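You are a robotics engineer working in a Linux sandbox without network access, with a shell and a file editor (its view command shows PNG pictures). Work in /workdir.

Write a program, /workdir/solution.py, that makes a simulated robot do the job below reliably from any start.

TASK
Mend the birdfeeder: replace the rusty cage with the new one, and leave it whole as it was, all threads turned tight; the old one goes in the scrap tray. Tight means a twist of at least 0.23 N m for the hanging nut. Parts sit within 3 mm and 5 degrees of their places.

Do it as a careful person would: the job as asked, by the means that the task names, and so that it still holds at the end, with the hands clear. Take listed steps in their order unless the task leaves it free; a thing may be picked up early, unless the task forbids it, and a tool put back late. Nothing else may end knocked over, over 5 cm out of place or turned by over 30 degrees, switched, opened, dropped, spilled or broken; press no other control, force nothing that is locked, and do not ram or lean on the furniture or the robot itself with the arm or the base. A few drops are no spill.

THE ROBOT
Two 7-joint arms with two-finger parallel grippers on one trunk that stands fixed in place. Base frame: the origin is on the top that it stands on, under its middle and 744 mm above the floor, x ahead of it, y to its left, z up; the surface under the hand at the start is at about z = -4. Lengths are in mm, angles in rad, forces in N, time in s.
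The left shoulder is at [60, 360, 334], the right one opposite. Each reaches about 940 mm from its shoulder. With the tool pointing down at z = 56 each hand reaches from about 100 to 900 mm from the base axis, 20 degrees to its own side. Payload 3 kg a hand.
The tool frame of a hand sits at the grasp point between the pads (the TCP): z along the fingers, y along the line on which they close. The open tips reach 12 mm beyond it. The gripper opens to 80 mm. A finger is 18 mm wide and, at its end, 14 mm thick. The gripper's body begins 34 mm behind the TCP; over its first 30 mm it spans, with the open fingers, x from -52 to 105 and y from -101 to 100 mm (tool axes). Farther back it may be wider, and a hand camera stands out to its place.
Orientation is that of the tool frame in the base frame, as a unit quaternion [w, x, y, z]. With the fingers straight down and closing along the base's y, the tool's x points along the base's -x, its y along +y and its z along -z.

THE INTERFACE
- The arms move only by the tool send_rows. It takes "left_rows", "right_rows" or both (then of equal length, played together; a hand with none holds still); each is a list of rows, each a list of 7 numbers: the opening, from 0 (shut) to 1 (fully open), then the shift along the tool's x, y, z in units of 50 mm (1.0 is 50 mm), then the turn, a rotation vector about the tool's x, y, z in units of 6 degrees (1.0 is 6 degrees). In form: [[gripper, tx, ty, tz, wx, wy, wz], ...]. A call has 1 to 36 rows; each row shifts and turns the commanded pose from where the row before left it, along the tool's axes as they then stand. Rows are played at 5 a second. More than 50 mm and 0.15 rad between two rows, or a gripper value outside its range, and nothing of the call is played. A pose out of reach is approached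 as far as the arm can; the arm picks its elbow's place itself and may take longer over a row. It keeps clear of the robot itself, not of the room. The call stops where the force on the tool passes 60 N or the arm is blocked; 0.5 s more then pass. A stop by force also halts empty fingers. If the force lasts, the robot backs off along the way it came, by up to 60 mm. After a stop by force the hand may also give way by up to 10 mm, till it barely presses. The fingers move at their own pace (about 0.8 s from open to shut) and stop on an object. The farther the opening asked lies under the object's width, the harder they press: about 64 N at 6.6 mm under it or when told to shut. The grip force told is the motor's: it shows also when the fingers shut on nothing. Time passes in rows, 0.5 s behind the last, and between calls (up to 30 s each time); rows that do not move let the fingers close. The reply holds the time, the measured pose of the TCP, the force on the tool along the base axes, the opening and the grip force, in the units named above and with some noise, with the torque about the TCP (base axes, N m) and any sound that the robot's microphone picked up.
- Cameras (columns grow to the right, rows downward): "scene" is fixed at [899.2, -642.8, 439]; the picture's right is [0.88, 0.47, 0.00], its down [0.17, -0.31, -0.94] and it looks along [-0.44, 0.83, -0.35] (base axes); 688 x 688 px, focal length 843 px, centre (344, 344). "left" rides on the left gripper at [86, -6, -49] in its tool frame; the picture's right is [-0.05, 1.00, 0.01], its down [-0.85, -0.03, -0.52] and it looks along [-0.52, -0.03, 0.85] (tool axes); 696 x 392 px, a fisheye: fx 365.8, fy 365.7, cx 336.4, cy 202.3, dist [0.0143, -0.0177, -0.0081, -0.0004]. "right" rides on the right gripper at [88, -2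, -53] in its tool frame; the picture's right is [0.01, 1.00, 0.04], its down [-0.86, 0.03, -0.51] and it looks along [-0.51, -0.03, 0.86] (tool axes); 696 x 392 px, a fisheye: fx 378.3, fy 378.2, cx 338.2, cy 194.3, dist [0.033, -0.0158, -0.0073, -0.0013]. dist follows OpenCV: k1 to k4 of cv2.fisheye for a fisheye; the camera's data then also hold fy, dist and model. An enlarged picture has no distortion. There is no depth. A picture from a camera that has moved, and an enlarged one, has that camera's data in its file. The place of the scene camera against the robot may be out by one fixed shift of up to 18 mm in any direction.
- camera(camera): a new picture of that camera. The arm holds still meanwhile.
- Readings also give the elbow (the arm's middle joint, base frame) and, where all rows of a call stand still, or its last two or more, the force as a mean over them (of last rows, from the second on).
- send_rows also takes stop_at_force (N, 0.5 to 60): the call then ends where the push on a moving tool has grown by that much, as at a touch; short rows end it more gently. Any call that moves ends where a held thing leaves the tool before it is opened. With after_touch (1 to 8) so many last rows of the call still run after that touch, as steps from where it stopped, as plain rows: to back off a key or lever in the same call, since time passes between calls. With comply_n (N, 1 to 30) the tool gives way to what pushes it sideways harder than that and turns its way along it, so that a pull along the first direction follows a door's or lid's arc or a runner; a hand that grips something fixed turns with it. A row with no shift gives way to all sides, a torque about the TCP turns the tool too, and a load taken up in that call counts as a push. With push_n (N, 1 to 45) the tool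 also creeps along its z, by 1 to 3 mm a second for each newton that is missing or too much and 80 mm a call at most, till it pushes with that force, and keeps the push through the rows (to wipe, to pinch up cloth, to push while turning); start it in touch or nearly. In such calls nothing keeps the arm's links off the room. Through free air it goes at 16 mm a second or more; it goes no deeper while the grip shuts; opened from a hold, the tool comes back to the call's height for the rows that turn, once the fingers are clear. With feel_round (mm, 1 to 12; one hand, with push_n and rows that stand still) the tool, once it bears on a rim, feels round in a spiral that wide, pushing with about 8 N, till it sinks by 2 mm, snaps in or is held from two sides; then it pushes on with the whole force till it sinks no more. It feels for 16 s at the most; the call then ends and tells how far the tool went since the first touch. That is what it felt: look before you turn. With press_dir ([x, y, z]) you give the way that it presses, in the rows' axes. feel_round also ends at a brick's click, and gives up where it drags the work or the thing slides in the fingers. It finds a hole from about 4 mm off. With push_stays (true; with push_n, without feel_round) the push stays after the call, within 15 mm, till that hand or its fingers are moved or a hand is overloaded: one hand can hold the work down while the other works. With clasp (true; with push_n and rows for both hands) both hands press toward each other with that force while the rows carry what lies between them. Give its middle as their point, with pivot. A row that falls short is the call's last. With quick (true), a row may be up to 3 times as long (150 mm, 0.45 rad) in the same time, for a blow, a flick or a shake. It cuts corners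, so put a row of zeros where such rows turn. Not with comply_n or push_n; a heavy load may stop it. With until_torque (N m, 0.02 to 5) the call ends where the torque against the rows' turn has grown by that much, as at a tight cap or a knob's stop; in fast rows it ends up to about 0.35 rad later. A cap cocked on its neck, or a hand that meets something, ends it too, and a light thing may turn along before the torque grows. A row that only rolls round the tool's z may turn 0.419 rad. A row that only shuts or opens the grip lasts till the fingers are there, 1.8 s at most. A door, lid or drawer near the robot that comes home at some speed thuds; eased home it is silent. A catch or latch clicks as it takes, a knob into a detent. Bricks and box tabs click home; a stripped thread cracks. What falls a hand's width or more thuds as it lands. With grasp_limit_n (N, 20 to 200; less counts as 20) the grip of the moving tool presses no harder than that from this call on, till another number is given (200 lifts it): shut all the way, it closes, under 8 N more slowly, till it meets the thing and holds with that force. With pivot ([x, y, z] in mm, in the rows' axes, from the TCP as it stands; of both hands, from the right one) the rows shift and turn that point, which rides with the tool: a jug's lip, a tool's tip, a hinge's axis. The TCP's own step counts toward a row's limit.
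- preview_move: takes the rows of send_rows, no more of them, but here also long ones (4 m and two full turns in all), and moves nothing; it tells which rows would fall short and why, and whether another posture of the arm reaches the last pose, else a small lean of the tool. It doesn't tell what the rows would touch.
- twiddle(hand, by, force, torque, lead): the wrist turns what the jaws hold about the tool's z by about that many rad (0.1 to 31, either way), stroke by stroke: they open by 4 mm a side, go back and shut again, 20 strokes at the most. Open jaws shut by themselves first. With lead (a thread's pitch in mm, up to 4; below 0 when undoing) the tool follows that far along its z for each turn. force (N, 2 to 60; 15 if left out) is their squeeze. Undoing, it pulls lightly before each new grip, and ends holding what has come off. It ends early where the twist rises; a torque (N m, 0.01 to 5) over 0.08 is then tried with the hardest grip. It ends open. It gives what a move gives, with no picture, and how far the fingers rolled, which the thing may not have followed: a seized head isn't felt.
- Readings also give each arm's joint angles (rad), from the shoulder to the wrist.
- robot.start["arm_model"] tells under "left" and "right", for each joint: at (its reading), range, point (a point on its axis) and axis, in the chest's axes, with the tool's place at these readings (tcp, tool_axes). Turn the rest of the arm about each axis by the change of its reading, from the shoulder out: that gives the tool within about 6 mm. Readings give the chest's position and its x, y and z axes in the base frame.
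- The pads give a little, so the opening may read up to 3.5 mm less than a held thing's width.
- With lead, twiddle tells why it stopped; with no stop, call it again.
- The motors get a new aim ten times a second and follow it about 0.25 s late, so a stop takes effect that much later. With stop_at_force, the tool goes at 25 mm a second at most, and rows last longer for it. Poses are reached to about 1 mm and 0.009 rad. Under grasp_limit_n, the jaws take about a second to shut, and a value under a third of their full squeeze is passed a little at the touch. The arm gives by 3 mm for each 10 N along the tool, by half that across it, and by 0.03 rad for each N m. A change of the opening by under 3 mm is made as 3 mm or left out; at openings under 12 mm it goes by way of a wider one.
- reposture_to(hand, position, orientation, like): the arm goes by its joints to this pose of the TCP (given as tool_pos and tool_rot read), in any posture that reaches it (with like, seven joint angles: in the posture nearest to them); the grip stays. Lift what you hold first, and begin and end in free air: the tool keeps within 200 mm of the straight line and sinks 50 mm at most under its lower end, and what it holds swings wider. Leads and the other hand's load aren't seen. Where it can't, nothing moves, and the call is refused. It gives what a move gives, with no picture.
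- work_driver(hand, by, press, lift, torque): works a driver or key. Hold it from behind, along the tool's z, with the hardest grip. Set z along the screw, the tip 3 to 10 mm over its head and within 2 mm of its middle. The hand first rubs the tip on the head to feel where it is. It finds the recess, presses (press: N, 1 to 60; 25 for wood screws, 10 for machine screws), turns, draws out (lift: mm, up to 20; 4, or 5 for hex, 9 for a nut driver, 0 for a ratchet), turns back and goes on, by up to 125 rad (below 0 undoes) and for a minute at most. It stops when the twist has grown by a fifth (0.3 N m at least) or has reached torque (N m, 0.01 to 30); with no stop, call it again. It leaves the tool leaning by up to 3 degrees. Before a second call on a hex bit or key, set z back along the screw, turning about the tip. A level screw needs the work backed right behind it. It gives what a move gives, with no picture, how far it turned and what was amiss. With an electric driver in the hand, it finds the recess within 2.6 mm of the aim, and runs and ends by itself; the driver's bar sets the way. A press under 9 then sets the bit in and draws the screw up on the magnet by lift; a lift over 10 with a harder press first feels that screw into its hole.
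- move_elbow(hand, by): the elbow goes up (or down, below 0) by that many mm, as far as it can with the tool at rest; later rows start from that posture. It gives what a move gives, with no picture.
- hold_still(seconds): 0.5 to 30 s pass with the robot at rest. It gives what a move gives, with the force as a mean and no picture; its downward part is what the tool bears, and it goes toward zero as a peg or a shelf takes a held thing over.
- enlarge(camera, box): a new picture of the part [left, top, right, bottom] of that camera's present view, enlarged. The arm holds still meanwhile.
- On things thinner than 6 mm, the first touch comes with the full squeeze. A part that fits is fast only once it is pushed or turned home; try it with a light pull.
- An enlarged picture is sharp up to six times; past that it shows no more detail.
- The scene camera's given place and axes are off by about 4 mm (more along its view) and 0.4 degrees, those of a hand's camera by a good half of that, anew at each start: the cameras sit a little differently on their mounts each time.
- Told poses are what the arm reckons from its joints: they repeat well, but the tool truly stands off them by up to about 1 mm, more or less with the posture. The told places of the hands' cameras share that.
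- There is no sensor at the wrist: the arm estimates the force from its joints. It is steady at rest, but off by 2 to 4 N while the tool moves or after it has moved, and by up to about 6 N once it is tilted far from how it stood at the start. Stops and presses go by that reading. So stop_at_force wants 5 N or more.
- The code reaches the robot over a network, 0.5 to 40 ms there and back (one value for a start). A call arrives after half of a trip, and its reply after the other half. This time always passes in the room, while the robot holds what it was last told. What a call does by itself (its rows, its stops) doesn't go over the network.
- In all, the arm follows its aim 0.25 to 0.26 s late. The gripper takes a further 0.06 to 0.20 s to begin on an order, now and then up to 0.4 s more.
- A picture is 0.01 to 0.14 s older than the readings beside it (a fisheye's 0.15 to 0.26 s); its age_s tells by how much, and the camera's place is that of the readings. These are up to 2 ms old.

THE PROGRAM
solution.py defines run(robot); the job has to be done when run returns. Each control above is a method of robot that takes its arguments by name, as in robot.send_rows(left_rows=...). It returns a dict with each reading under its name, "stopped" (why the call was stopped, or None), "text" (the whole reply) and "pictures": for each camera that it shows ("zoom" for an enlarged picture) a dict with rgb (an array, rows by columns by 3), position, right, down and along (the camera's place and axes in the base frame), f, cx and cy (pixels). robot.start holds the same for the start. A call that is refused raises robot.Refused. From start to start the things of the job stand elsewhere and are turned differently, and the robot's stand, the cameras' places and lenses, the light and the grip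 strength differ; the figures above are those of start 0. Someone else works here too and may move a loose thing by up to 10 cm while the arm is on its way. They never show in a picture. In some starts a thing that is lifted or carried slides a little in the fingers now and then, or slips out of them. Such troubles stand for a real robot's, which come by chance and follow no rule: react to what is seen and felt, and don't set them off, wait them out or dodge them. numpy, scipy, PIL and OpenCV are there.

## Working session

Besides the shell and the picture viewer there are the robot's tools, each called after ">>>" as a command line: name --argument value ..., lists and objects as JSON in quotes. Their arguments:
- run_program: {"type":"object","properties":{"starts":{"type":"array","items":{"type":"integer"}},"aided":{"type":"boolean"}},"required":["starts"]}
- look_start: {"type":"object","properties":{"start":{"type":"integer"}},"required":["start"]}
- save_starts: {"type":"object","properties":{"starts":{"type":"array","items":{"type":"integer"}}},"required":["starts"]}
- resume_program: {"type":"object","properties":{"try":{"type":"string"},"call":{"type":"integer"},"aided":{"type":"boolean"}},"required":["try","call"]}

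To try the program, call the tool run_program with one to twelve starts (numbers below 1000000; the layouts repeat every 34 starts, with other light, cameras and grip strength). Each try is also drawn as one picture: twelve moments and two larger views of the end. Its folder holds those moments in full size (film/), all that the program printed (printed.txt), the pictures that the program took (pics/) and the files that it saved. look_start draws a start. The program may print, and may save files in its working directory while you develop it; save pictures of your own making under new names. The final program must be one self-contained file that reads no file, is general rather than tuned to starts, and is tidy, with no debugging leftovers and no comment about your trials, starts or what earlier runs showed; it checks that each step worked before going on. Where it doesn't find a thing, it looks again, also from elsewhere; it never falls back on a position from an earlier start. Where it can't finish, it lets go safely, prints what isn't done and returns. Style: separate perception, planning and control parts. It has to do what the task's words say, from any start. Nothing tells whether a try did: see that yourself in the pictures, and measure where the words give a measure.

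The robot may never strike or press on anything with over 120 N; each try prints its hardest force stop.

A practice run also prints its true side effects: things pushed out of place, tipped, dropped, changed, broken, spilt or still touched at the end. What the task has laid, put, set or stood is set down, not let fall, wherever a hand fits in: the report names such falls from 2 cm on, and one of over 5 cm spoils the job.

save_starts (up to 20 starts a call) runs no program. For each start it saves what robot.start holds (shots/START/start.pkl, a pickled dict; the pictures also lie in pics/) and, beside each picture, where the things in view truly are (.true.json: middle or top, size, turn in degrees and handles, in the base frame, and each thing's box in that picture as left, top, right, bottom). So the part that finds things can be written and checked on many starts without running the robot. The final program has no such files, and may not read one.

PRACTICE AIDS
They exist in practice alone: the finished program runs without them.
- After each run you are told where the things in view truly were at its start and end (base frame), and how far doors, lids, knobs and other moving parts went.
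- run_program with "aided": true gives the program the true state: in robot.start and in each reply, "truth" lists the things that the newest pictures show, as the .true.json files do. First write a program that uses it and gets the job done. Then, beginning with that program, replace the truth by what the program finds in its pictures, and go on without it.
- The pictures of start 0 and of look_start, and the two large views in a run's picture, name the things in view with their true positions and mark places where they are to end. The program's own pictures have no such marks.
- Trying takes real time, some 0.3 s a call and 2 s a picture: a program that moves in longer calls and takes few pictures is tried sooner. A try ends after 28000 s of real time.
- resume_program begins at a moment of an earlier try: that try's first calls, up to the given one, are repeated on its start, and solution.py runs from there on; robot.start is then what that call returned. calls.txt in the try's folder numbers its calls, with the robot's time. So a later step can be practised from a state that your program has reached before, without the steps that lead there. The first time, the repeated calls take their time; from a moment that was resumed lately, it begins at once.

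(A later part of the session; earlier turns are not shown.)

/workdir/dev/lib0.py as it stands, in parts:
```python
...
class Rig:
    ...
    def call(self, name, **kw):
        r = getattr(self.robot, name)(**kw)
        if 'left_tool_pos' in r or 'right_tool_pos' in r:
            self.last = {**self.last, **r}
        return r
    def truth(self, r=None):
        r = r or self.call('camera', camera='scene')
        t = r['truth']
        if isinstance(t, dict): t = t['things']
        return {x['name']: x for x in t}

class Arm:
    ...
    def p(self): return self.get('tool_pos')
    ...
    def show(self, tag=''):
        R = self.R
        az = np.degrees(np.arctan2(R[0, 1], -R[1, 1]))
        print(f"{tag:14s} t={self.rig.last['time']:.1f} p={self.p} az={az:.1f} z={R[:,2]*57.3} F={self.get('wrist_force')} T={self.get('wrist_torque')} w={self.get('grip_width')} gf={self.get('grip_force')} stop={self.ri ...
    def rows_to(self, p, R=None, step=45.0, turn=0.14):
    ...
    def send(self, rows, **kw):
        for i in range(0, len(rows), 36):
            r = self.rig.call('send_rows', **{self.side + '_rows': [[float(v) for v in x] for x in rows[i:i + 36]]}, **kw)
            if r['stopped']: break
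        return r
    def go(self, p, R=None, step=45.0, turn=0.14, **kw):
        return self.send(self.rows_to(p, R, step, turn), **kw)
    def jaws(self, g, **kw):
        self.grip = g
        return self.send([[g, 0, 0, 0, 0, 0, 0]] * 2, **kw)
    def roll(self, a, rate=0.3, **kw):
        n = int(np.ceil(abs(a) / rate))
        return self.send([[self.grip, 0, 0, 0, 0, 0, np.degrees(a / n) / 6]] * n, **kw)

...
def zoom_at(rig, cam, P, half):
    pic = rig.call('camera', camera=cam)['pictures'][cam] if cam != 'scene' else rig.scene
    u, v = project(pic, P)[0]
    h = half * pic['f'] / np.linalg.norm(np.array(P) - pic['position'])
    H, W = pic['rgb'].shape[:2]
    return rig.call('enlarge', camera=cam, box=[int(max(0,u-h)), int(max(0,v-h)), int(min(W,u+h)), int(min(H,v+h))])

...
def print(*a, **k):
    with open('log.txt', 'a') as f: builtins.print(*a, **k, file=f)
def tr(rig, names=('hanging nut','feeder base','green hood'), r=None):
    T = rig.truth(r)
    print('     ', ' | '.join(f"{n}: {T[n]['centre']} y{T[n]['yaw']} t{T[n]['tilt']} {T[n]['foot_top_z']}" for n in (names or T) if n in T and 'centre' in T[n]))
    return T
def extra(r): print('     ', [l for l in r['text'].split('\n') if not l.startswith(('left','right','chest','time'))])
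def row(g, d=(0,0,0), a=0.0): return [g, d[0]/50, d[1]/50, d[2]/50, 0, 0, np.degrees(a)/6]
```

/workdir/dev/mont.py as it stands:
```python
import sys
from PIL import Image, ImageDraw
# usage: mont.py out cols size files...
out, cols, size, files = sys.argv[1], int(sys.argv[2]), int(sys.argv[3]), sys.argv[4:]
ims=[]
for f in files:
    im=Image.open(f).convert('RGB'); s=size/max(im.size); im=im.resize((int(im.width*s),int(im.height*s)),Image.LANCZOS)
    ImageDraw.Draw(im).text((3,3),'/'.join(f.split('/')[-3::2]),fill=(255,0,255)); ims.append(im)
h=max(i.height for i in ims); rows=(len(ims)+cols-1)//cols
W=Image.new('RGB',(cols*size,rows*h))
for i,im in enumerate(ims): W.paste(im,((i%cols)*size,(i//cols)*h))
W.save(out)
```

View /workdir/dev/a.png

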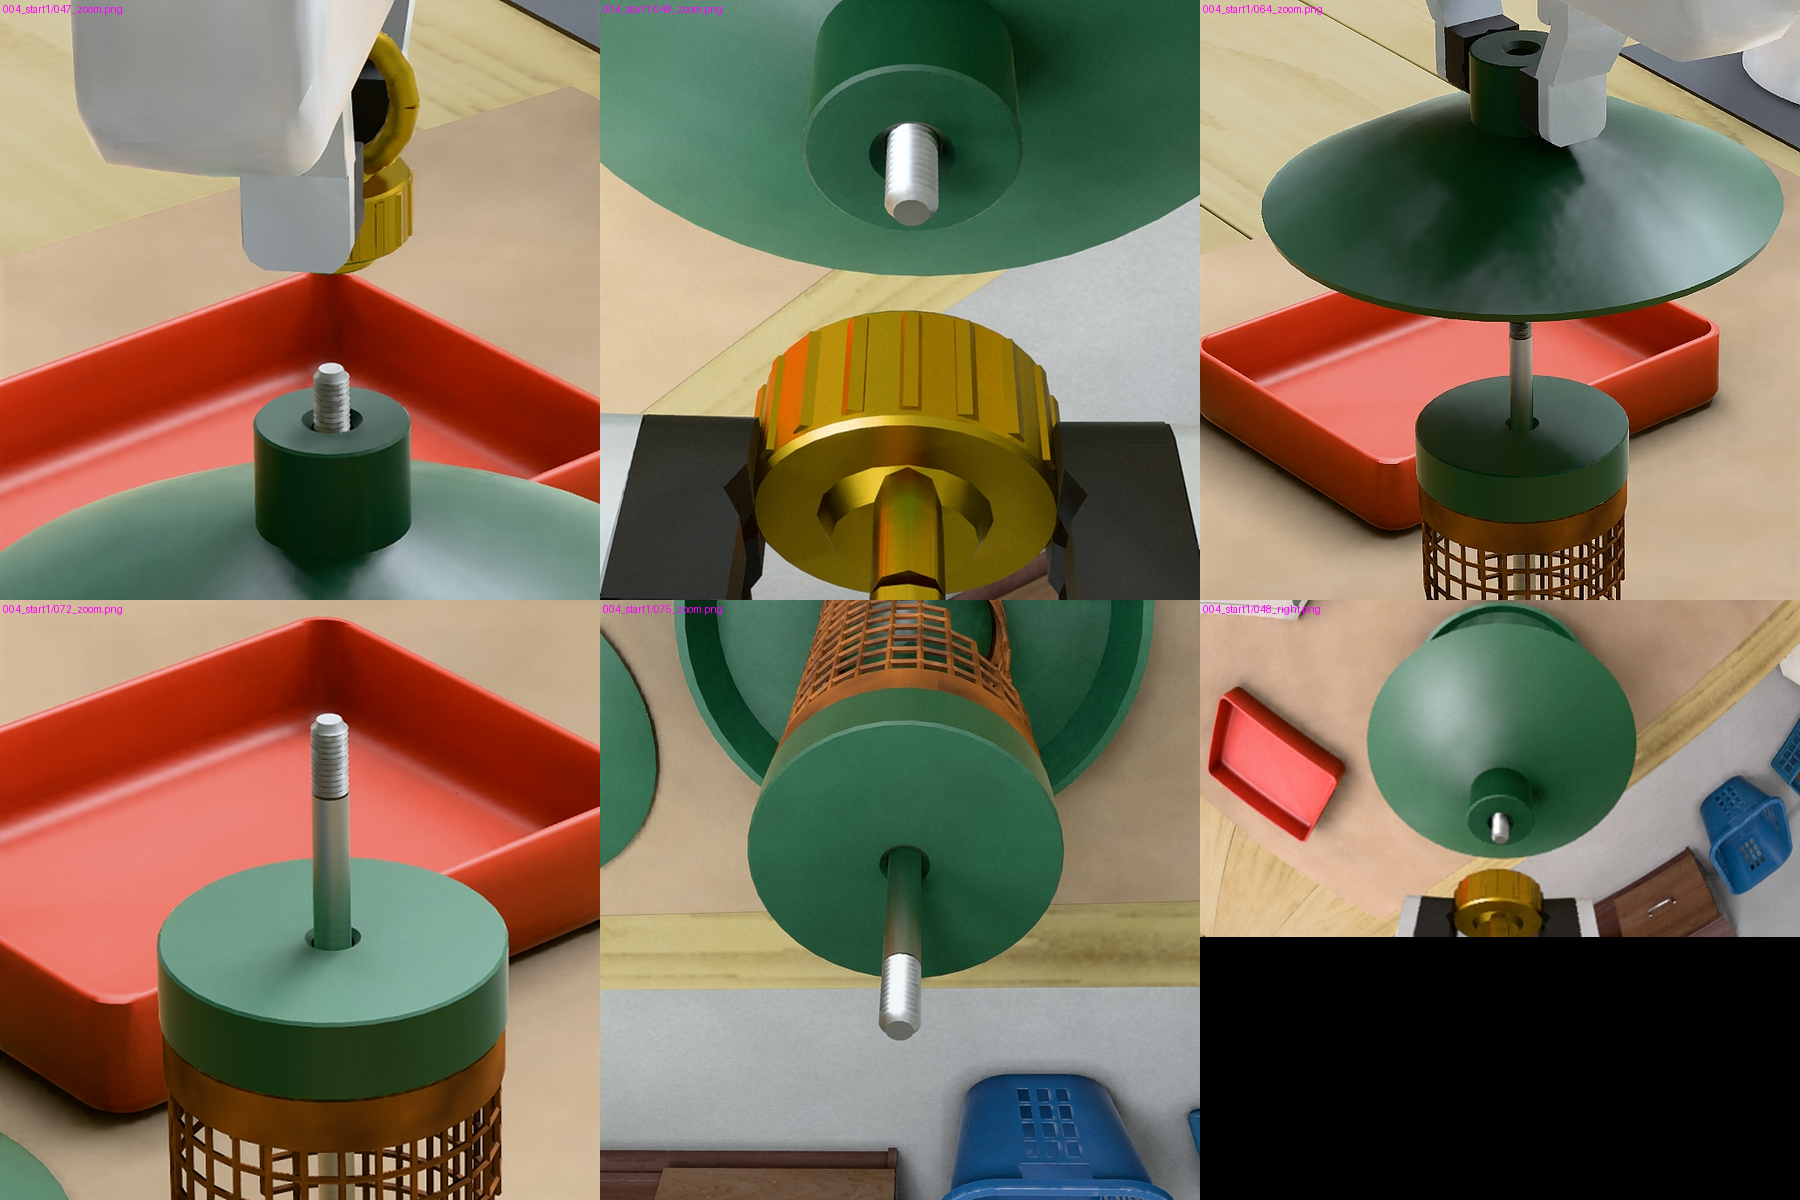

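```bash
cd /workdir; cat > dev/ik.py <<'EOF'
import pickle, json, numpy as np, sys
from scipy.spatial.transform import Rotation as Rot
sys.path.insert(0,'dev')
UP=np.array([0,0,1.])
def frame(az, tilt=0.0):
    d = np.array([np.cos(az), np.sin(az), 0])
    z = np.sin(tilt) * d - np.cos(tilt) * UP
    x = np.cos(tilt) * d + np.sin(tilt) * UP
    return np.column_stack([x, np.cross(z, x), z])
import cv2
def rot(v): return cv2.Rodrigues(np.asarray(v,float))[0]
class Kin:
    def __init__(s, m, chest):
        s.q0=np.array(m['at']); s.rng=np.array(m['range']); s.pt=np.array(m['point'])+chest; s.ax=np.array(m['axis']); s.ax/=np.linalg.norm(s.ax,axis=1)[:,None]
        s.tcp=np.array(m['tcp'])+chest; s.R0=np.array(m['tool_axes']).T
    def fk(s,q):
        R=np.eye(3); t=np.zeros(3); P=[];A=[]
        for i in range(7):
            P.append(R@s.pt[i]+t); A.append(R@s.ax[i])
            Ri=rot(s.ax[i]*(q[i]-s.q0[i])); t=t+R@(s.pt[i]-Ri@s.pt[i]); R=R@Ri
        return R@s.tcp+t, R@s.R0, np.array(P), np.array(A)
    def ik(s,p,R,q,n=60):
        q=q.copy(); mid=s.rng.mean(1); half=np.diff(s.rng)[:,0]/2
        for it in range(n):
            p1,R1,P,A=s.fk(q)
            e=np.r_[(p-p1)/300, cv2.Rodrigues(R@R1.T)[0][:,0]]
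            J=np.vstack([np.cross(A,p1-P).T/300,A.T])
            Jp=J.T@np.linalg.inv(J@J.T+1e-3*np.eye(6))
            u=(q-mid)/half
            dq=Jp@e+(np.eye(7)-Jp@J)@(-0.3*u**5-0.02*u)*(it<n-3)
            q=np.clip(q+dq*min(1,0.3/np.abs(dq).max()),s.rng[:,0]+.02,s.rng[:,1]-.02)
        return q,np.linalg.norm(e)<0.01
if __name__=='__main__':
    np.set_printoptions(precision=2,suppress=True,linewidth=150)
    st=pickle.load(open('shots/0/start.pkl','rb'))
    for side,pts,azs in (('right',[(482,106),(577,114),(540,-40),(330,-150),(450,-230),(600,-200)],range(90,480,30)),('left',[(482,106),(550,-40),(577,114),(430,222),(463,349),(638,289)],range(-120,300,30))):
        K=Kin(st['arm_model'][side],np.array([0,0,334.]))
        print(side,'      ',' '.join(f'{a:5d}' for a in azs))
        for x,y in pts:
          for z in (20,120,300):
            out=[]
            for az in azs:
                q=K.q0; ok=True
                for k in np.linspace(0.1,1,10):
                    q,o=K.ik(K.tcp*(1-k)+k*np.array([x,y,z]),frame(np.radians(180+(az-180)*k),np.radians(45)*k),q,10)
                m=np.min(np.minimum(q-K.rng[:,0],K.rng[:,1]-q))
                out.append(f'{m:5.2f}' if o else '    -')
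            print(f'{x:4d}{y:5d}{z:4d}',' '.join(out))
EOF
python3 dev/ik.py
```

```text
right           90   120   150   180   210   240   270   300   330   360   390   420   450
 482  106  20  0.92  0.93  0.81  0.62  0.39  0.34  0.58  0.77  0.92  1.00  0.46  0.15  0.23
 482  106 120  0.97  1.10  1.01  0.81  0.61  0.58  0.77  0.97  1.13  0.98  0.69  0.35  0.10
 482  106 300  0.63  0.87  1.09  1.00     -     -  0.90  1.20  1.18  0.93  0.78  0.51     -
 577  114  20  0.85  0.76  0.53     -     -     -     -  0.58  0.78  0.87  0.54  0.43     -
 577  114 120  0.97  0.97  0.73     -     -     -     -  0.78  0.99  1.09  0.76  0.46  0.03
 577  114 300  0.59  0.83  0.92     -     -     -     -  0.98  1.25  1.17  0.77  0.69  0.07
 540  -40  20  0.95  1.00  0.87  0.74  0.66  0.71  0.84  0.97  0.98  0.74  0.07  0.24  0.02
 540  -40 120  0.84  1.03  1.07  0.93  0.85  0.89  1.03  1.11  0.88  0.80  0.23  0.40     -
 540  -40 300  0.80  1.04  1.28  1.13  1.00  1.08  1.26  1.15  0.86  0.70  0.50     -     -
 330 -150  20  0.31  0.40  0.53  0.65  0.73  0.71  0.62  0.48  0.35  0.25     -     -     -
 330 -150 120  0.14  0.28  0.45  0.60  0.68  0.66  0.55  0.37  0.20  0.12     -     -  0.34
 330 -150 300  0.10  0.32  0.54  0.72  0.80  0.77  0.63  0.42  0.18     -     -     -  0.04
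 450 -230  20  0.54  0.68  0.84  0.96  0.97  0.88  0.72  0.57  0.46  0.18     -     -  0.05
 450 -230 120  0.41  0.60  0.79  0.91  0.93  0.83  0.65  0.45  0.33  0.31     -     -     -
 450 -230 300  0.41  0.66  0.88  1.03  1.05  0.93  0.71  0.46  0.25  0.17  0.16  0.21     -
 600 -200  20  0.99  0.96  0.83  0.74  0.73  0.82  0.95  1.00  0.89  0.28     -  0.38     -
 600 -200 120  0.89  1.14  1.03  0.92  0.91  1.01  1.16  0.91  0.77  0.47  0.15  0.24     -
 600 -200 300  0.89  1.19  1.26  1.09  1.08  1.24  1.23  0.92  0.70  0.64  0.45  0.22     -
left         -120   -90   -60   -30     0    30    60    90   120   150   180   210   240   270
 482  106  20     -  0.15  0.13     -  0.55  0.72  0.88  1.02  0.94  0.91  0.95  1.04  0.84  0.71
 482  106 120     -  0.04  0.28     -  0.55  0.60  0.79  1.02  1.14  1.11  1.15  0.99  0.76  0.59
 482  106 300     -     -  0.38  0.33  0.43  0.56  0.82  1.10  1.27  1.21  1.30  1.07  0.80  0.56
 550  -40  20     -     -  0.27  0.28  0.98  0.95  0.81  0.63  0.38  0.25  0.54  0.75  0.90  0.96
 550  -40 120     -     -  0.46  0.51  0.98  1.11  1.01  0.82  0.60  0.52  0.74  0.95  1.12  0.99
 550  -40 300     -     -  0.16  0.64  0.90  1.11  1.26  1.00     -     -  0.82  1.15  0.92  0.69
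 577  114  20     -     -  0.40     -  0.52  0.94  1.01  0.88  0.76  0.68  0.72  0.85  0.97  0.97
 577  114 120     -     -  0.43  0.14  0.74  0.82  1.02  1.08  0.94  0.86  0.91  1.04  1.09  0.86
 577  114 300     -     -  0.31     -  0.67  0.78  1.04  1.33  1.14  1.02  1.10  1.28  1.11  0.85
 430  222  20     -  0.11     -     -  0.22  0.42  0.54  0.69  0.84  0.92  0.89  0.78  0.62  0.49
 430  222 120     -  0.03     -     -  0.28  0.29  0.42  0.61  0.78  0.87  0.85  0.72  0.53  0.36
 430  222 300     -     -  0.15  0.11  0.11  0.21  0.43  0.67  0.88  0.99  0.96  0.81  0.59  0.36
 463  349  20     -     -  0.32     -     -  0.41  0.48  0.61  0.77  0.90  0.95  0.89  0.75  0.59
 463  349 120     -     -  0.18     -     -  0.29  0.34  0.51  0.70  0.85  0.91  0.84  0.69  0.49
 463  349 300     -     -     -  0.14  0.17  0.16  0.31  0.55  0.79  0.96  1.03  0.95  0.76  0.52
 638  289  20     -     -  0.08  0.18  0.10  0.85  1.01  0.95  0.81  0.69  0.65  0.74  0.88  1.00
 638  289 120     -     -     -  0.35  0.26  0.82  0.91  1.15  1.01  0.87  0.83  0.93  1.08  1.03
 638  289 300     -     -  0.07  0.10  0.55  0.72  0.90  1.20  1.23  1.05  0.96  1.13  1.28  1.02
```

```bash
cd /workdir; cat > dev/e4.py <<'EOF'

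def run(robot):
    rig = Rig(robot); rig.call('hold_still', seconds=0.5); L, A = Arm(rig, 'left'), Arm(rig, 'right')
    rig.scene = rig.call('camera', camera='scene')['pictures']['scene']
    T = rig.truth()
    zs = []
    for i in range(12):
        A.send([row(1, (0,0,-0.2))]); zs.append(A.p[2])
    print(np.array(zs))
    zb = T['feeder base']['foot_top_z'][0]; C = T['green collar']; c = np.array(C['centre'])
    R = frame(np.radians(125), np.radians(45))
    names = ('feeder base', 'green collar', 'rusty cage', 'new cage')
    g = np.array([c[0], c[1], C['foot_top_z'][1] + 0]) - 3 * R[:, 2]
    A.go(g + [0,0,70], R); A.show()
    zoom_at(rig, 'right', c, 60)
    A.go(g, step=10); A.show()
    zoom_at(rig, 'scene', c + [0,0,30], 70)
    A.jaws(0); A.show('collar')
    zoom_at(rig, 'right', c, 40)
    A.go(A.p + [0,0,12], step=2); A.show(); tr(rig, names)
    A.go(A.p + [0,0,62], step=8); A.show(); T = tr(rig, names)
    zoom_at(rig, 'right', A.p, 40)
    zoom_at(rig, 'scene', A.p, 50)
    hang = A.p[2] - T['green collar']['foot_top_z'][0]
    A.go([400, -290, A.p[2]]); A.go([400, -290, zb + hang + 8], step=25); A.show()
    r = A.go([400, -290, zb + hang - 6], step=1, stop_at_force=5); A.show('set')
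    zoom_at(rig, 'scene', A.p, 50)
    A.jaws(1); A.go(A.p + [0,0,180]); T = tr(rig, names)
    C = T['rusty cage']; c = np.array(C['centre'])
    g = np.array([c[0], c[1], C['foot_top_z'][1] - 8]) - 3 * R[:, 2]
    A.go(g + [0,0,90], R); A.show()
    zoom_at(rig, 'right', g, 60)
    A.go(g, step=10); A.show()
    A.jaws(0); A.show('cage')
    zoom_at(rig, 'scene', g + [0,0,30], 70)
    A.go(A.p + [0,0,12], step=2); A.show(); tr(rig, names)
    A.go(A.p + [0,0,175], step=15); A.show(); T = tr(rig, names)
    zoom_at(rig, 'scene', [c[0], c[1], 20], 80)
    zoom_at(rig, 'right', A.p - [0,0,50], 60)
    hang = A.p[2] - T['rusty cage']['foot_top_z'][0]
    t = np.array(T['feeder scrap']['top'])
    A.go([t[0], t[1], A.p[2]]); A.go(t + [0,0,hang + 8], step=25); A.show()
    r = A.go(t + [0,0,hang - 6], step=1, stop_at_force=5); A.show('set')
    A.jaws(1); A.go(A.p + [0,0,150]); T = tr(rig, names)
    C = T['new cage']; n = np.array(C['centre'])
    RL = frame(np.radians(220), np.radians(45))
    g = np.array([n[0], n[1], C['foot_top_z'][1] - 8]) - 3 * RL[:, 2]
    L.go([c[0], c[1], 230], RL); L.show()
    zoom_at(rig, 'left', [c[0], c[1], 20], 80)
    L.go(g + [0,0,90], RL); L.show()
    L.go(g, step=10); L.show(); L.jaws(0); L.show('new')
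    L.go(L.p + [0,0,195], step=15); T = tr(rig, names)
    d = np.array(T['feeder base']['centre']) - T['new cage']['centre']; d[2] = 0
    L.go(L.p + d); T = tr(rig, names)
    L.go(L.p - [0,0,165], step=10); L.show()
    L.go(L.p - [0,0,35], step=1, stop_at_force=6); L.show('seat'); T = tr(rig, names)
    L.jaws(1); L.go(L.p + [0,0,120], step=20); L.go([520, 330, 300]); T = tr(rig, names)
    zoom_at(rig, 'scene', [c[0], c[1], 70], 90)
EOF
cat dev/lib0.py dev/e4.py > solution.py
```

```text
(no output)
```

>>> resume_program --try "004_start1" --call 53 --aided true

```text
start 1: the program ran to its end; ended at 220 s after 74 calls; force stops 0; side effects: none; picture: runs/005_start1/film.png
truly, at the start (base frame, mm): feeder base middle [540.0, 56.0, 95.0], turned 136.0 degrees; new cage middle [531.0, 272.0, 65.0], turned -44.0 degrees; green hood middle [540.0, 56.0, 150.0], turned 136.0 degrees; hanging nut middle [540.0, 56.0, 196.0], turned 136.0 degrees; rusty cage middle [540.0, 56.0, 70.0], turned 136.0 degrees; feeder scrap top [418.0, -176.0, 12.0], turned 6.0 degrees; bird feeder leaflet middle [263.0, 176.0, 135.0], turned 93.0 degrees; scrap tray middle [418.0, -176.0, 22.0], turned 6.0 degrees; cork project board middle [414.0, 69.0, 3.0], turned 93.0 degrees
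truly, at the end (base frame, mm): feeder base middle [540.0, 56.0, 95.0], turned -147.0 degrees; new cage middle [539.0, 57.0, 70.0], turned -44.0 degrees; green collar middle [400.0, -288.0, 19.0], turned -147.0 degrees; green hood middle [580.0, -105.0, 31.0], turned -147.0 degrees; hanging nut middle [530.0, -231.0, 30.0], turned 178.0 degrees; rusty cage middle [418.0, -173.0, 69.0], turned -147.0 degrees; feeder scrap top [418.0, -176.0, 12.0], turned 6.0 degrees; scrap tray middle [418.0, -176.0, 22.0], turned 6.0 degrees; bird feeder leaflet middle [263.0, 176.0, 135.0], turned 93.0 degrees; cork project board middle [414.0, 69.0, 3.0], turned 93.0 degrees
```

```bash
cd /workdir; d=$(ls -d runs/* | tail -1); cat $d/log.txt | grep -v "^               t=" | cut -c1-260; tail -1 $d/calls.txt; python3 dev/mont.py dev/a.png 4 480 $d/pics/*zoom.png
```

```text
[219.7 220.7 220.6 220.6 220.6 220.6 221.6 221.5 221.5 221.5 221.5 222.8]
collar         t=151.5 p=[541.1  54.3 143.7] az=125.1 z=[-23.5   33.21 -40.35] F=[-1.1  0.5  1.4] T=[-0.2  -0.03  0.28] w=58.5 gf=33.1 stop=None
      feeder base: [540.0, 56.0, 95.0] y-147.0 t0 [8.0, 183.0] | green collar: [540.0, 56.0, 142.0] y-147.0 t0 [131.0, 154.0] | rusty cage: [540.0, 56.0, 70.0] y-147.0 t0 [13.0, 127.0] | new cage: [531.0, 272.0, 65.0] y-44.0 t0 [8.0, 122.0]
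      feeder base: [540.0, 56.0, 95.0] y-147.0 t0 [8.0, 183.0] | green collar: [540.0, 56.0, 205.0] y-147.0 t0 [194.0, 216.0] | rusty cage: [540.0, 56.0, 70.0] y-147.0 t0 [13.0, 127.0] | new cage: [531.0, 272.0, 65.0] y-44.0 t0 [8.0, 122.0]
set            t=162.9 p=[ 401.4 -290.2   32.3] az=125.1 z=[-23.5   33.21 -40.35] F=[-0.5  0.1  0.9] T=[-0.13 -0.01  0.22] w=58.5 gf=32.9 stop=stopped in row 11 (right hand): the force on the tool changed by as much as was asked; the commanded pose now lies on
      feeder base: [540.0, 56.0, 95.0] y-147.0 t0 [8.0, 183.0] | green collar: [400.0, -288.0, 19.0] y-147.0 t0 [8.0, 31.0] | rusty cage: [540.0, 56.0, 70.0] y-147.0 t0 [13.0, 127.0] | new cage: [531.0, 272.0, 65.0] y-44.0 t0 [8.0, 122.0]
cage           t=172.1 p=[541.6  53.9 121.5] az=125.1 z=[-23.29  33.42 -40.3 ] F=[-1.4 -0.3  1.1] T=[-0.05 -0.12  0.14] w=57.9 gf=33.5 stop=None
      feeder base: [540.0, 56.0, 95.0] y-147.0 t0 [8.0, 183.0] | green collar: [400.0, -288.0, 19.0] y-147.0 t0 [8.0, 31.0] | rusty cage: [540.0, 56.0, 82.0] y-147.0 t0 [25.0, 139.0] | new cage: [531.0, 272.0, 65.0] y-44.0 t0 [8.0, 122.0]
      feeder base: [540.0, 56.0, 95.0] y-147.0 t0 [8.0, 183.0] | green collar: [400.0, -288.0, 19.0] y-147.0 t0 [8.0, 31.0] | rusty cage: [540.0, 56.0, 258.0] y-147.0 t0 [200.0, 315.0] | new cage: [531.0, 272.0, 65.0] y-44.0 t0 [8.0, 122.0]
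set            t=183.9 p=[ 418.9 -175.6  120.3] az=125.1 z=[-23.29  33.42 -40.3 ] F=[-0.5 -0.9  1.8] T=[-0.28  0.    0.21] w=57.9 gf=32.4 stop=stopped in row 12 (right hand): the force on the tool changed by as much as was asked; the commanded pose now lies on
      feeder base: [540.0, 56.0, 95.0] y-147.0 t0 [8.0, 183.0] | green collar: [400.0, -288.0, 19.0] y-147.0 t0 [8.0, 31.0] | rusty cage: [418.0, -173.0, 69.0] y-147.0 t0 [12.0, 126.0] | new cage: [531.0, 272.0, 65.0] y-44.0 t0 [8.0, 122.0]
new            t=196.9 p=[532.5 271.  115.6] az=-140.2 z=[-31.04 -25.97 -40.56] F=[-0.3 -1.3  0.3] T=[-0.07  0.12  0.03] w=57.8 gf=32.6 stop=None
      feeder base: [540.0, 56.0, 95.0] y-147.0 t0 [8.0, 183.0] | green collar: [400.0, -288.0, 19.0] y-147.0 t0 [8.0, 31.0] | rusty cage: [418.0, -173.0, 69.0] y-147.0 t0 [12.0, 126.0] | new cage: [532.0, 271.0, 260.0] y-44.0 t0 [202.0, 317.0]
      feeder base: [540.0, 56.0, 95.0] y-147.0 t0 [8.0, 183.0] | green collar: [400.0, -288.0, 19.0] y-147.0 t0 [8.0, 31.0] | rusty cage: [418.0, -173.0, 69.0] y-147.0 t0 [12.0, 126.0] | new cage: [540.0, 57.0, 260.0] y-44.0 t0 [202.0, 317.0]
seat           t=213.7 p=[541.1  57.3 120.8] az=-140.2 z=[-31.12 -25.99 -40.49] F=[-0.8 -0.7  0.3] T=[-0.11  0.21 -0.1 ] w=57.8 gf=32.5 stop=stopped in row 29 (left hand): the force on the tool changed by as much as was asked; the commanded pose now lies on th
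      feeder base: [540.0, 56.0, 95.0] y-147.0 t0 [8.0, 183.0] | green collar: [400.0, -288.0, 19.0] y-147.0 t0 [8.0, 31.0] | rusty cage: [418.0, -173.0, 69.0] y-147.0 t0 [12.0, 126.0] | new cage: [539.0, 56.0, 70.0] y-44.0 t0 [13.0, 128.0]
      feeder base: [540.0, 56.0, 95.0] y-147.0 t0 [8.0, 183.0] | green collar: [400.0, -288.0, 19.0] y-147.0 t0 [8.0, 31.0] | rusty cage: [418.0, -173.0, 69.0] y-147.0 t0 [12.0, 126.0] | new cage: [539.0, 57.0, 70.0] y-44.0 t0 [13.0, 127.0]
127 219.8 s enlarge
```

View /workdir/dev/a.png

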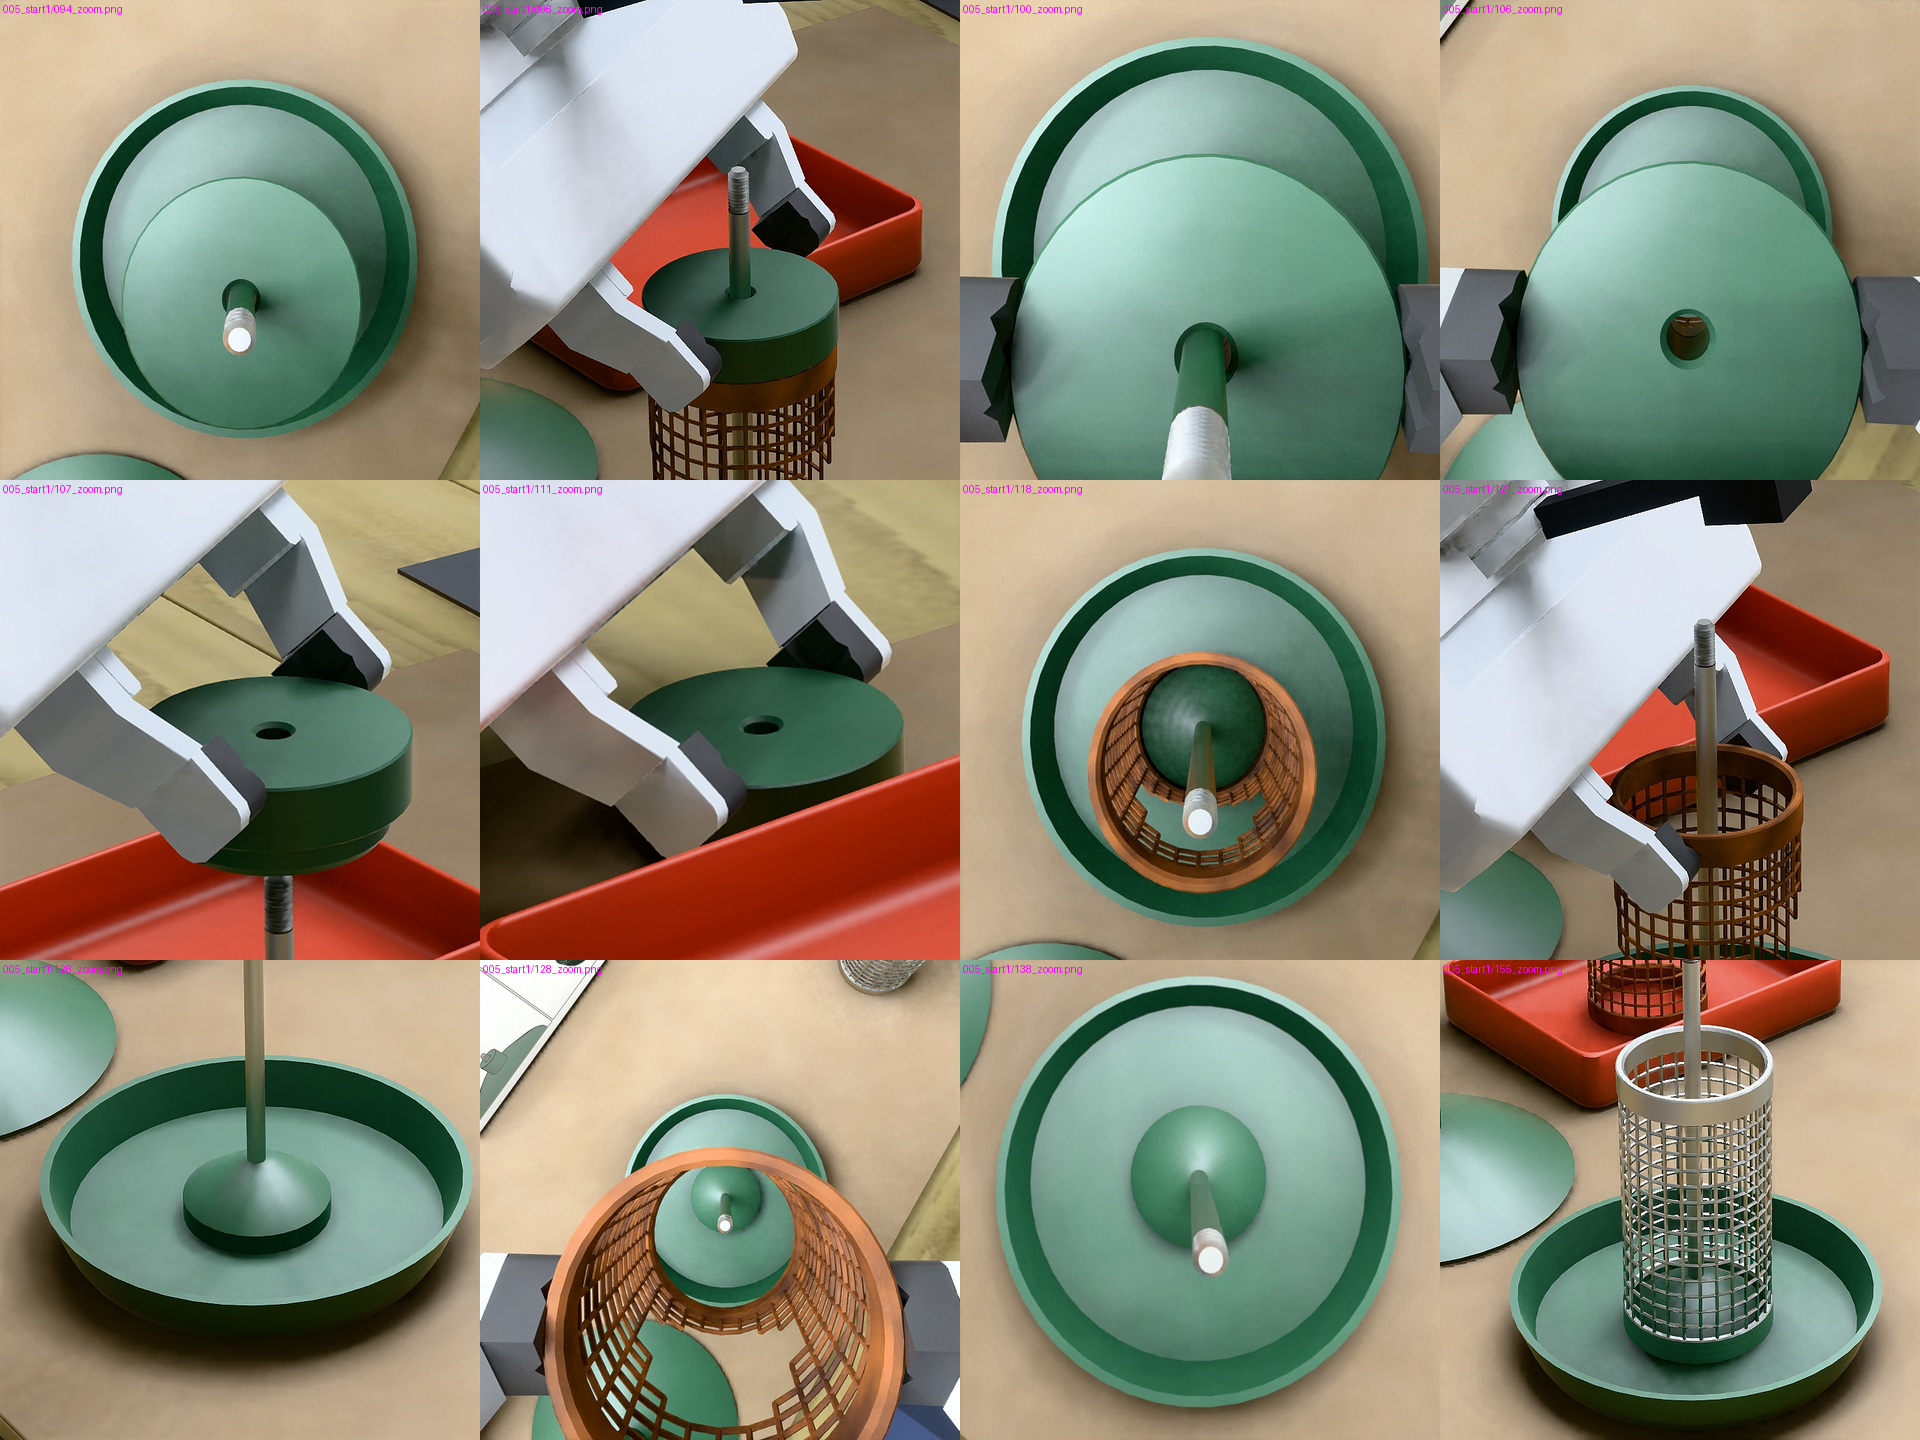

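```bash
cd /workdir; sed -i "s/stop={self.rig.last\['stopped'\]}/stop={str(self.rig.last['stopped'])[:90]}/" dev/lib0.py; cat > dev/e5.py <<'EOF'

def run(robot):
    rig = Rig(robot); rig.call('hold_still', seconds=0.5); L, A = Arm(rig, 'left'), Arm(rig, 'right')
    rig.scene = rig.call('camera', camera='scene')['pictures']['scene']
    T = rig.truth()
    for name, R, dz in (('green collar', frame(np.radians(125), np.radians(45)), 0), ('green hood', frame(np.radians(180)), -8), ('hanging nut', frame(np.radians(178)), -32)):
        names = ('feeder base', name)
        C = T[name]; c = np.array(C['centre'])
        g = np.array([c[0], c[1], C['foot_top_z'][1] + dz]) - 3 * R[:, 2]
        A.go([g[0], g[1], 260], R); A.go(g + [0,0,40]); A.go(g, step=10); A.jaws(0); A.show(name)
        A.go([g[0], g[1], 250], step=30)
        b = np.array(T['feeder base']['centre']); rod = T['feeder base']['foot_top_z'][1]
        hang = g[2] - C['foot_top_z'][0]
        A.go([*(g + b - c)[:2], 250]); A.go([*(g + b - c)[:2], rod + hang + 4], step=15); T = tr(rig, names)
        if name == 'hanging nut': break
        A.go(A.p - [0,0,72], step=2, stop_at_force=6); A.show('seat'); tr(rig, names)
        A.jaws(1); A.go(A.p + [0,0,100], step=20); T = tr(rig, names)
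    A.roll(-np.pi)
    A.go(A.p - [0,0,12], step=1, stop_at_force=5); A.show('seat'); tr(rig, names)
    for i in range(17):
        r = A.send([row(0)] + [row(0, a=np.pi/12)] * 12, push_n=8 if i < 12 else 20, until_torque=0.2); A.show(f'stroke {i}')
        if i < 3 or i > 11 or r['stopped']: tr(rig, names)
        if r['stopped']: extra(r); break
        A.send([row(0.55)] + [row(0.55, a=-np.pi/8)] * 8 + [row(0), row(0)]); A.show('  regrip')
    for i in range(3):
        rig.call('hold_still', seconds=2); A.show('hold')
EOF
cat dev/lib0.py dev/e5.py > solution.py
```

```text
(no output)
```

>>> resume_program --try "005_start1" --call 127 --aided true

```text
start 1: the program ran to its end; ended at 302 s after 48 calls; force stops 0; side effects: feeder nut is still touched; picture: runs/006_start1/film.png
truly, at the start (base frame, mm): feeder base middle [540.0, 56.0, 95.0], turned 136.0 degrees; new cage middle [531.0, 272.0, 65.0], turned -44.0 degrees; green hood middle [540.0, 56.0, 150.0], turned 136.0 degrees; hanging nut middle [540.0, 56.0, 196.0], turned 136.0 degrees; rusty cage middle [540.0, 56.0, 70.0], turned 136.0 degrees; feeder scrap top [418.0, -176.0, 12.0], turned 6.0 degrees; bird feeder leaflet middle [263.0, 176.0, 135.0], turned 93.0 degrees; scrap tray middle [418.0, -176.0, 22.0], turned 6.0 degrees; cork project board middle [414.0, 69.0, 3.0], turned 93.0 degrees
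truly, at the end (base frame, mm): feeder base middle [542.0, 54.0, 95.0], turned -147.0 degrees; new cage middle [542.0, 55.0, 70.0], turned -45.0 degrees; green collar middle [543.0, 55.0, 130.0], turned -147.0 degrees; green hood middle [543.0, 54.0, 150.0], turned -147.0 degrees; hanging nut middle [542.0, 54.0, 202.0], turned 61.0 degrees; rusty cage middle [418.0, -173.0, 69.0], turned -147.0 degrees; feeder scrap top [418.0, -176.0, 12.0], turned 6.0 degrees; cork project board middle [414.0, 69.0, 3.0], turned 93.0 degrees; bird feeder leaflet middle [263.0, 176.0, 135.0], turned 93.0 degrees; scrap tray middle [418.0, -176.0, 22.0], turned 6.0 degrees
```

```bash
cd /workdir; d=$(ls -d runs/* | tail -1); cat $d/log.txt | sed 's/z=\[[^]]*\] //' | cut -c1-240; tail -4 $d/calls.txt
```

```text
green collar   t=226.9 p=[ 401.1 -289.5   33.6] az=124.8 F=[ 0.2 -0.2  0.7] T=[-0.16  0.13  0.31] w=58.5 gf=33.0 stop=None
      feeder base: [540.0, 56.0, 95.0] y-147.0 t0 [8.0, 183.0] | green collar: [540.0, 56.0, 199.0] y-146.0 t0 [187.0, 210.0]
seat           t=240.7 p=[541.4  54.5 144.8] az=125.0 F=[0.5 0.  2.1] T=[-0.39  0.1   0.24] w=58.5 gf=32.7 stop=stopped in row 36 (right hand): the force on the tool changed by as much as was asked; the
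      feeder base: [540.0, 56.0, 95.0] y-147.0 t0 [8.0, 183.0] | green collar: [541.0, 56.0, 130.0] y-146.0 t0 [119.0, 142.0]
      feeder base: [540.0, 56.0, 95.0] y-147.0 t0 [8.0, 183.0] | green collar: [541.0, 56.0, 130.0] y-147.0 t0 [119.0, 142.0]
green hood     t=250.0 p=[ 579.3 -104.7   48.2] az=180.0 F=[ 1.6 -0.3  0.6] T=[-0.11  0.11  0.1 ] w=26.3 gf=33.2 stop=None
      feeder base: [540.0, 56.0, 95.0] y-147.0 t0 [8.0, 183.0] | green hood: [541.0, 55.0, 209.0] y-147.0 t0 [186.0, 232.0]
seat           t=261.4 p=[540.3  55.6 167.6] az=179.9 F=[1.7 0.4 0.6] T=[-0.14  0.18  0.18] w=26.3 gf=32.8 stop=stopped in row 33 (right hand): the force on the tool changed by as much as was asked; the
      feeder base: [541.0, 56.0, 95.0] y-147.0 t0 [8.0, 183.0] | green hood: [541.0, 56.0, 150.0] y-147.0 t0 [127.0, 173.0]
      feeder base: [541.0, 56.0, 95.0] y-147.0 t0 [8.0, 183.0] | green hood: [541.0, 56.0, 150.0] y-147.0 t0 [127.0, 173.0]
hanging nut    t=271.5 p=[ 529.  -231.6   23.8] az=178.1 F=[0.5 0.  0.8] T=[-0.08  0.13  0.1 ] w=26.4 gf=33.0 stop=None
      feeder base: [541.0, 56.0, 95.0] y-147.0 t0 [8.0, 183.0] | hanging nut: [542.0, 56.0, 210.0] y178.0 t1 [187.0, 233.0]
seat           t=282.2 p=[540.8  55.9 196.1] az=-1.9 F=[0.3 0.8 0.8] T=[-0.15  0.06  0.06] w=26.4 gf=32.7 stop=stopped in row 10 (right hand): the force on the tool changed by as much as was asked; the
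      feeder base: [540.0, 56.0, 95.0] y-147.0 t0 [8.0, 183.0] | hanging nut: [540.0, 56.0, 203.0] y-2.0 t0 [180.0, 226.0]
stroke 0       t=285.8 p=[541.5  56.9 195.4] az=178.3 F=[-0.8  0.4  6.8] T=[ 0.07 -0.04  0.05] w=26.4 gf=33.0 stop=None
      feeder base: [543.0, 57.0, 95.0] y-147.0 t0 [8.0, 183.0] | hanging nut: [543.0, 57.0, 202.0] y179.0 t0 [179.0, 225.0]
  regrip       t=290.1 p=[540.8  55.8 191.4] az=-1.8 F=[ 0.3 -0.4  0.2] T=[ 0.    0.1  -0.06] w=26.5 gf=33.2 stop=None
stroke 1       t=294.2 p=[543.   56.  190.6] az=-119.9 F=[ 1.  -0.5 -0.3] T=[0.   0.11 0.05] w=26.5 gf=33.4 stop=stopped in row 11 (right hand): the torque grew by the amount asked; the commanded pose is
      feeder base: [542.0, 54.0, 95.0] y-147.0 t0 [8.0, 183.0] | hanging nut: [542.0, 54.0, 202.0] y61.0 t0 [179.0, 225.0]
      ['stopped in row 11 (right hand): the torque grew by the amount asked; the commanded pose is now the measured one']
hold           t=296.8 p=[543.   56.  190.6] az=-120.1 F=[ 1.4 -0.3 -0.5] T=[0.02 0.12 0.07] w=26.5 gf=32.9 stop=None
hold           t=299.4 p=[542.9  56.  190.6] az=-120.1 F=[ 1.3 -0.3 -0.5] T=[0.01 0.12 0.07] w=26.5 gf=33.3 stop=None
hold           t=301.9 p=[542.9  56.  190.6] az=-120.1 F=[ 1.2 -0.3 -0.5] T=[0.   0.1  0.04] w=26.5 gf=32.8 stop=None
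172 294.3 s camera
173 296.8 s hold_still
174 299.4 s hold_still
175 301.9 s hold_still
```

```bash
cd /workdir; cat > dev/e6.py <<'EOF'

def run(robot):
    rig = Rig(robot); rig.call('hold_still', seconds=0.5); L, A = Arm(rig, 'left'), Arm(rig, 'right')
    names = ('feeder base', 'hanging nut', 'green hood')
    A.jaws(0.55)
    T = tr(rig, names); N = T['hanging nut']
    A.go([N['centre'][0], N['centre'][1], N['foot_top_z'][1] - 29], step=2); A.show()
    A.jaws(0); A.roll(1.06, 0.2); A.jaws(.55); A.roll(-np.pi); A.show()
    for i in range(10):
        A.jaws(0)
        r = A.send([row(0)] + [row(0, a=np.pi/8)] * 8 + [row(0.55)] + [row(0.55, a=-np.pi/8)] * 8, push_n=10); A.show(f'stroke {i}')
        if i in (0, 4, 9): T = tr(rig, names); extra(r)
    for k in range(5):
        N = T['hanging nut']
        A.grip = 0.55
        A.go([N['centre'][0], N['centre'][1], N['foot_top_z'][1] - 29], step=2); A.jaws(0); A.show('grip')
        for j in range(9):
            r = A.send([row(0, a=np.pi/27)] * 3 + [row(0)] * 6, push_n=30); A.show(f'part {k} {j}')
            if k == 0 and j == 0: print(r['text'][-900:])
            if j % 3 == 2: T = tr(rig, names)
        A.send([row(0, (0,0,-5))] * 2 + [row(0)]*2); A.show('unload')
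        A.send([row(0.55)] + [row(0.55, a=-np.pi/8)] * 8); A.show('back')
        if abs(T['feeder base']['yaw'] + 147) > 25: break
EOF
cat dev/lib0.py dev/e6.py > solution.py
```

```text
(no output)
```

>>> resume_program --try "006_start1" --call 175 --aided true

```text
start 1: the program ran to its end; ended at 524 s after 111 calls; force stops 0; side effects: feeder nut is still touched; feeder nut was turned back after it was tightened; picture: runs/007_start1/film.png
truly, at the start (base frame, mm): feeder base middle [540.0, 56.0, 95.0], turned 136.0 degrees; new cage middle [531.0, 272.0, 65.0], turned -44.0 degrees; green hood middle [540.0, 56.0, 150.0], turned 136.0 degrees; hanging nut middle [540.0, 56.0, 196.0], turned 136.0 degrees; rusty cage middle [540.0, 56.0, 70.0], turned 136.0 degrees; feeder scrap top [418.0, -176.0, 12.0], turned 6.0 degrees; bird feeder leaflet middle [263.0, 176.0, 135.0], turned 93.0 degrees; scrap tray middle [418.0, -176.0, 22.0], turned 6.0 degrees; cork project board middle [414.0, 69.0, 3.0], turned 93.0 degrees
truly, at the end (base frame, mm): feeder base middle [555.0, 65.0, 95.0], turned -157.0 degrees; new cage middle [554.0, 65.0, 70.0], turned -55.0 degrees; green collar middle [555.0, 65.0, 130.0], turned -158.0 degrees; green hood middle [555.0, 65.0, 150.0], turned 60.0 degrees; hanging nut middle [555.0, 65.0, 196.0], turned -148.0 degrees; rusty cage middle [419.0, -173.0, 69.0], turned -147.0 degrees; feeder scrap top [419.0, -175.0, 12.0], turned 6.0 degrees; cork project board middle [415.0, 69.0, 3.0], turned 93.0 degrees; scrap tray middle [419.0, -175.0, 22.0], turned 6.0 degrees; bird feeder leaflet middle [264.0, 177.0, 135.0], turned 93.0 degrees
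```

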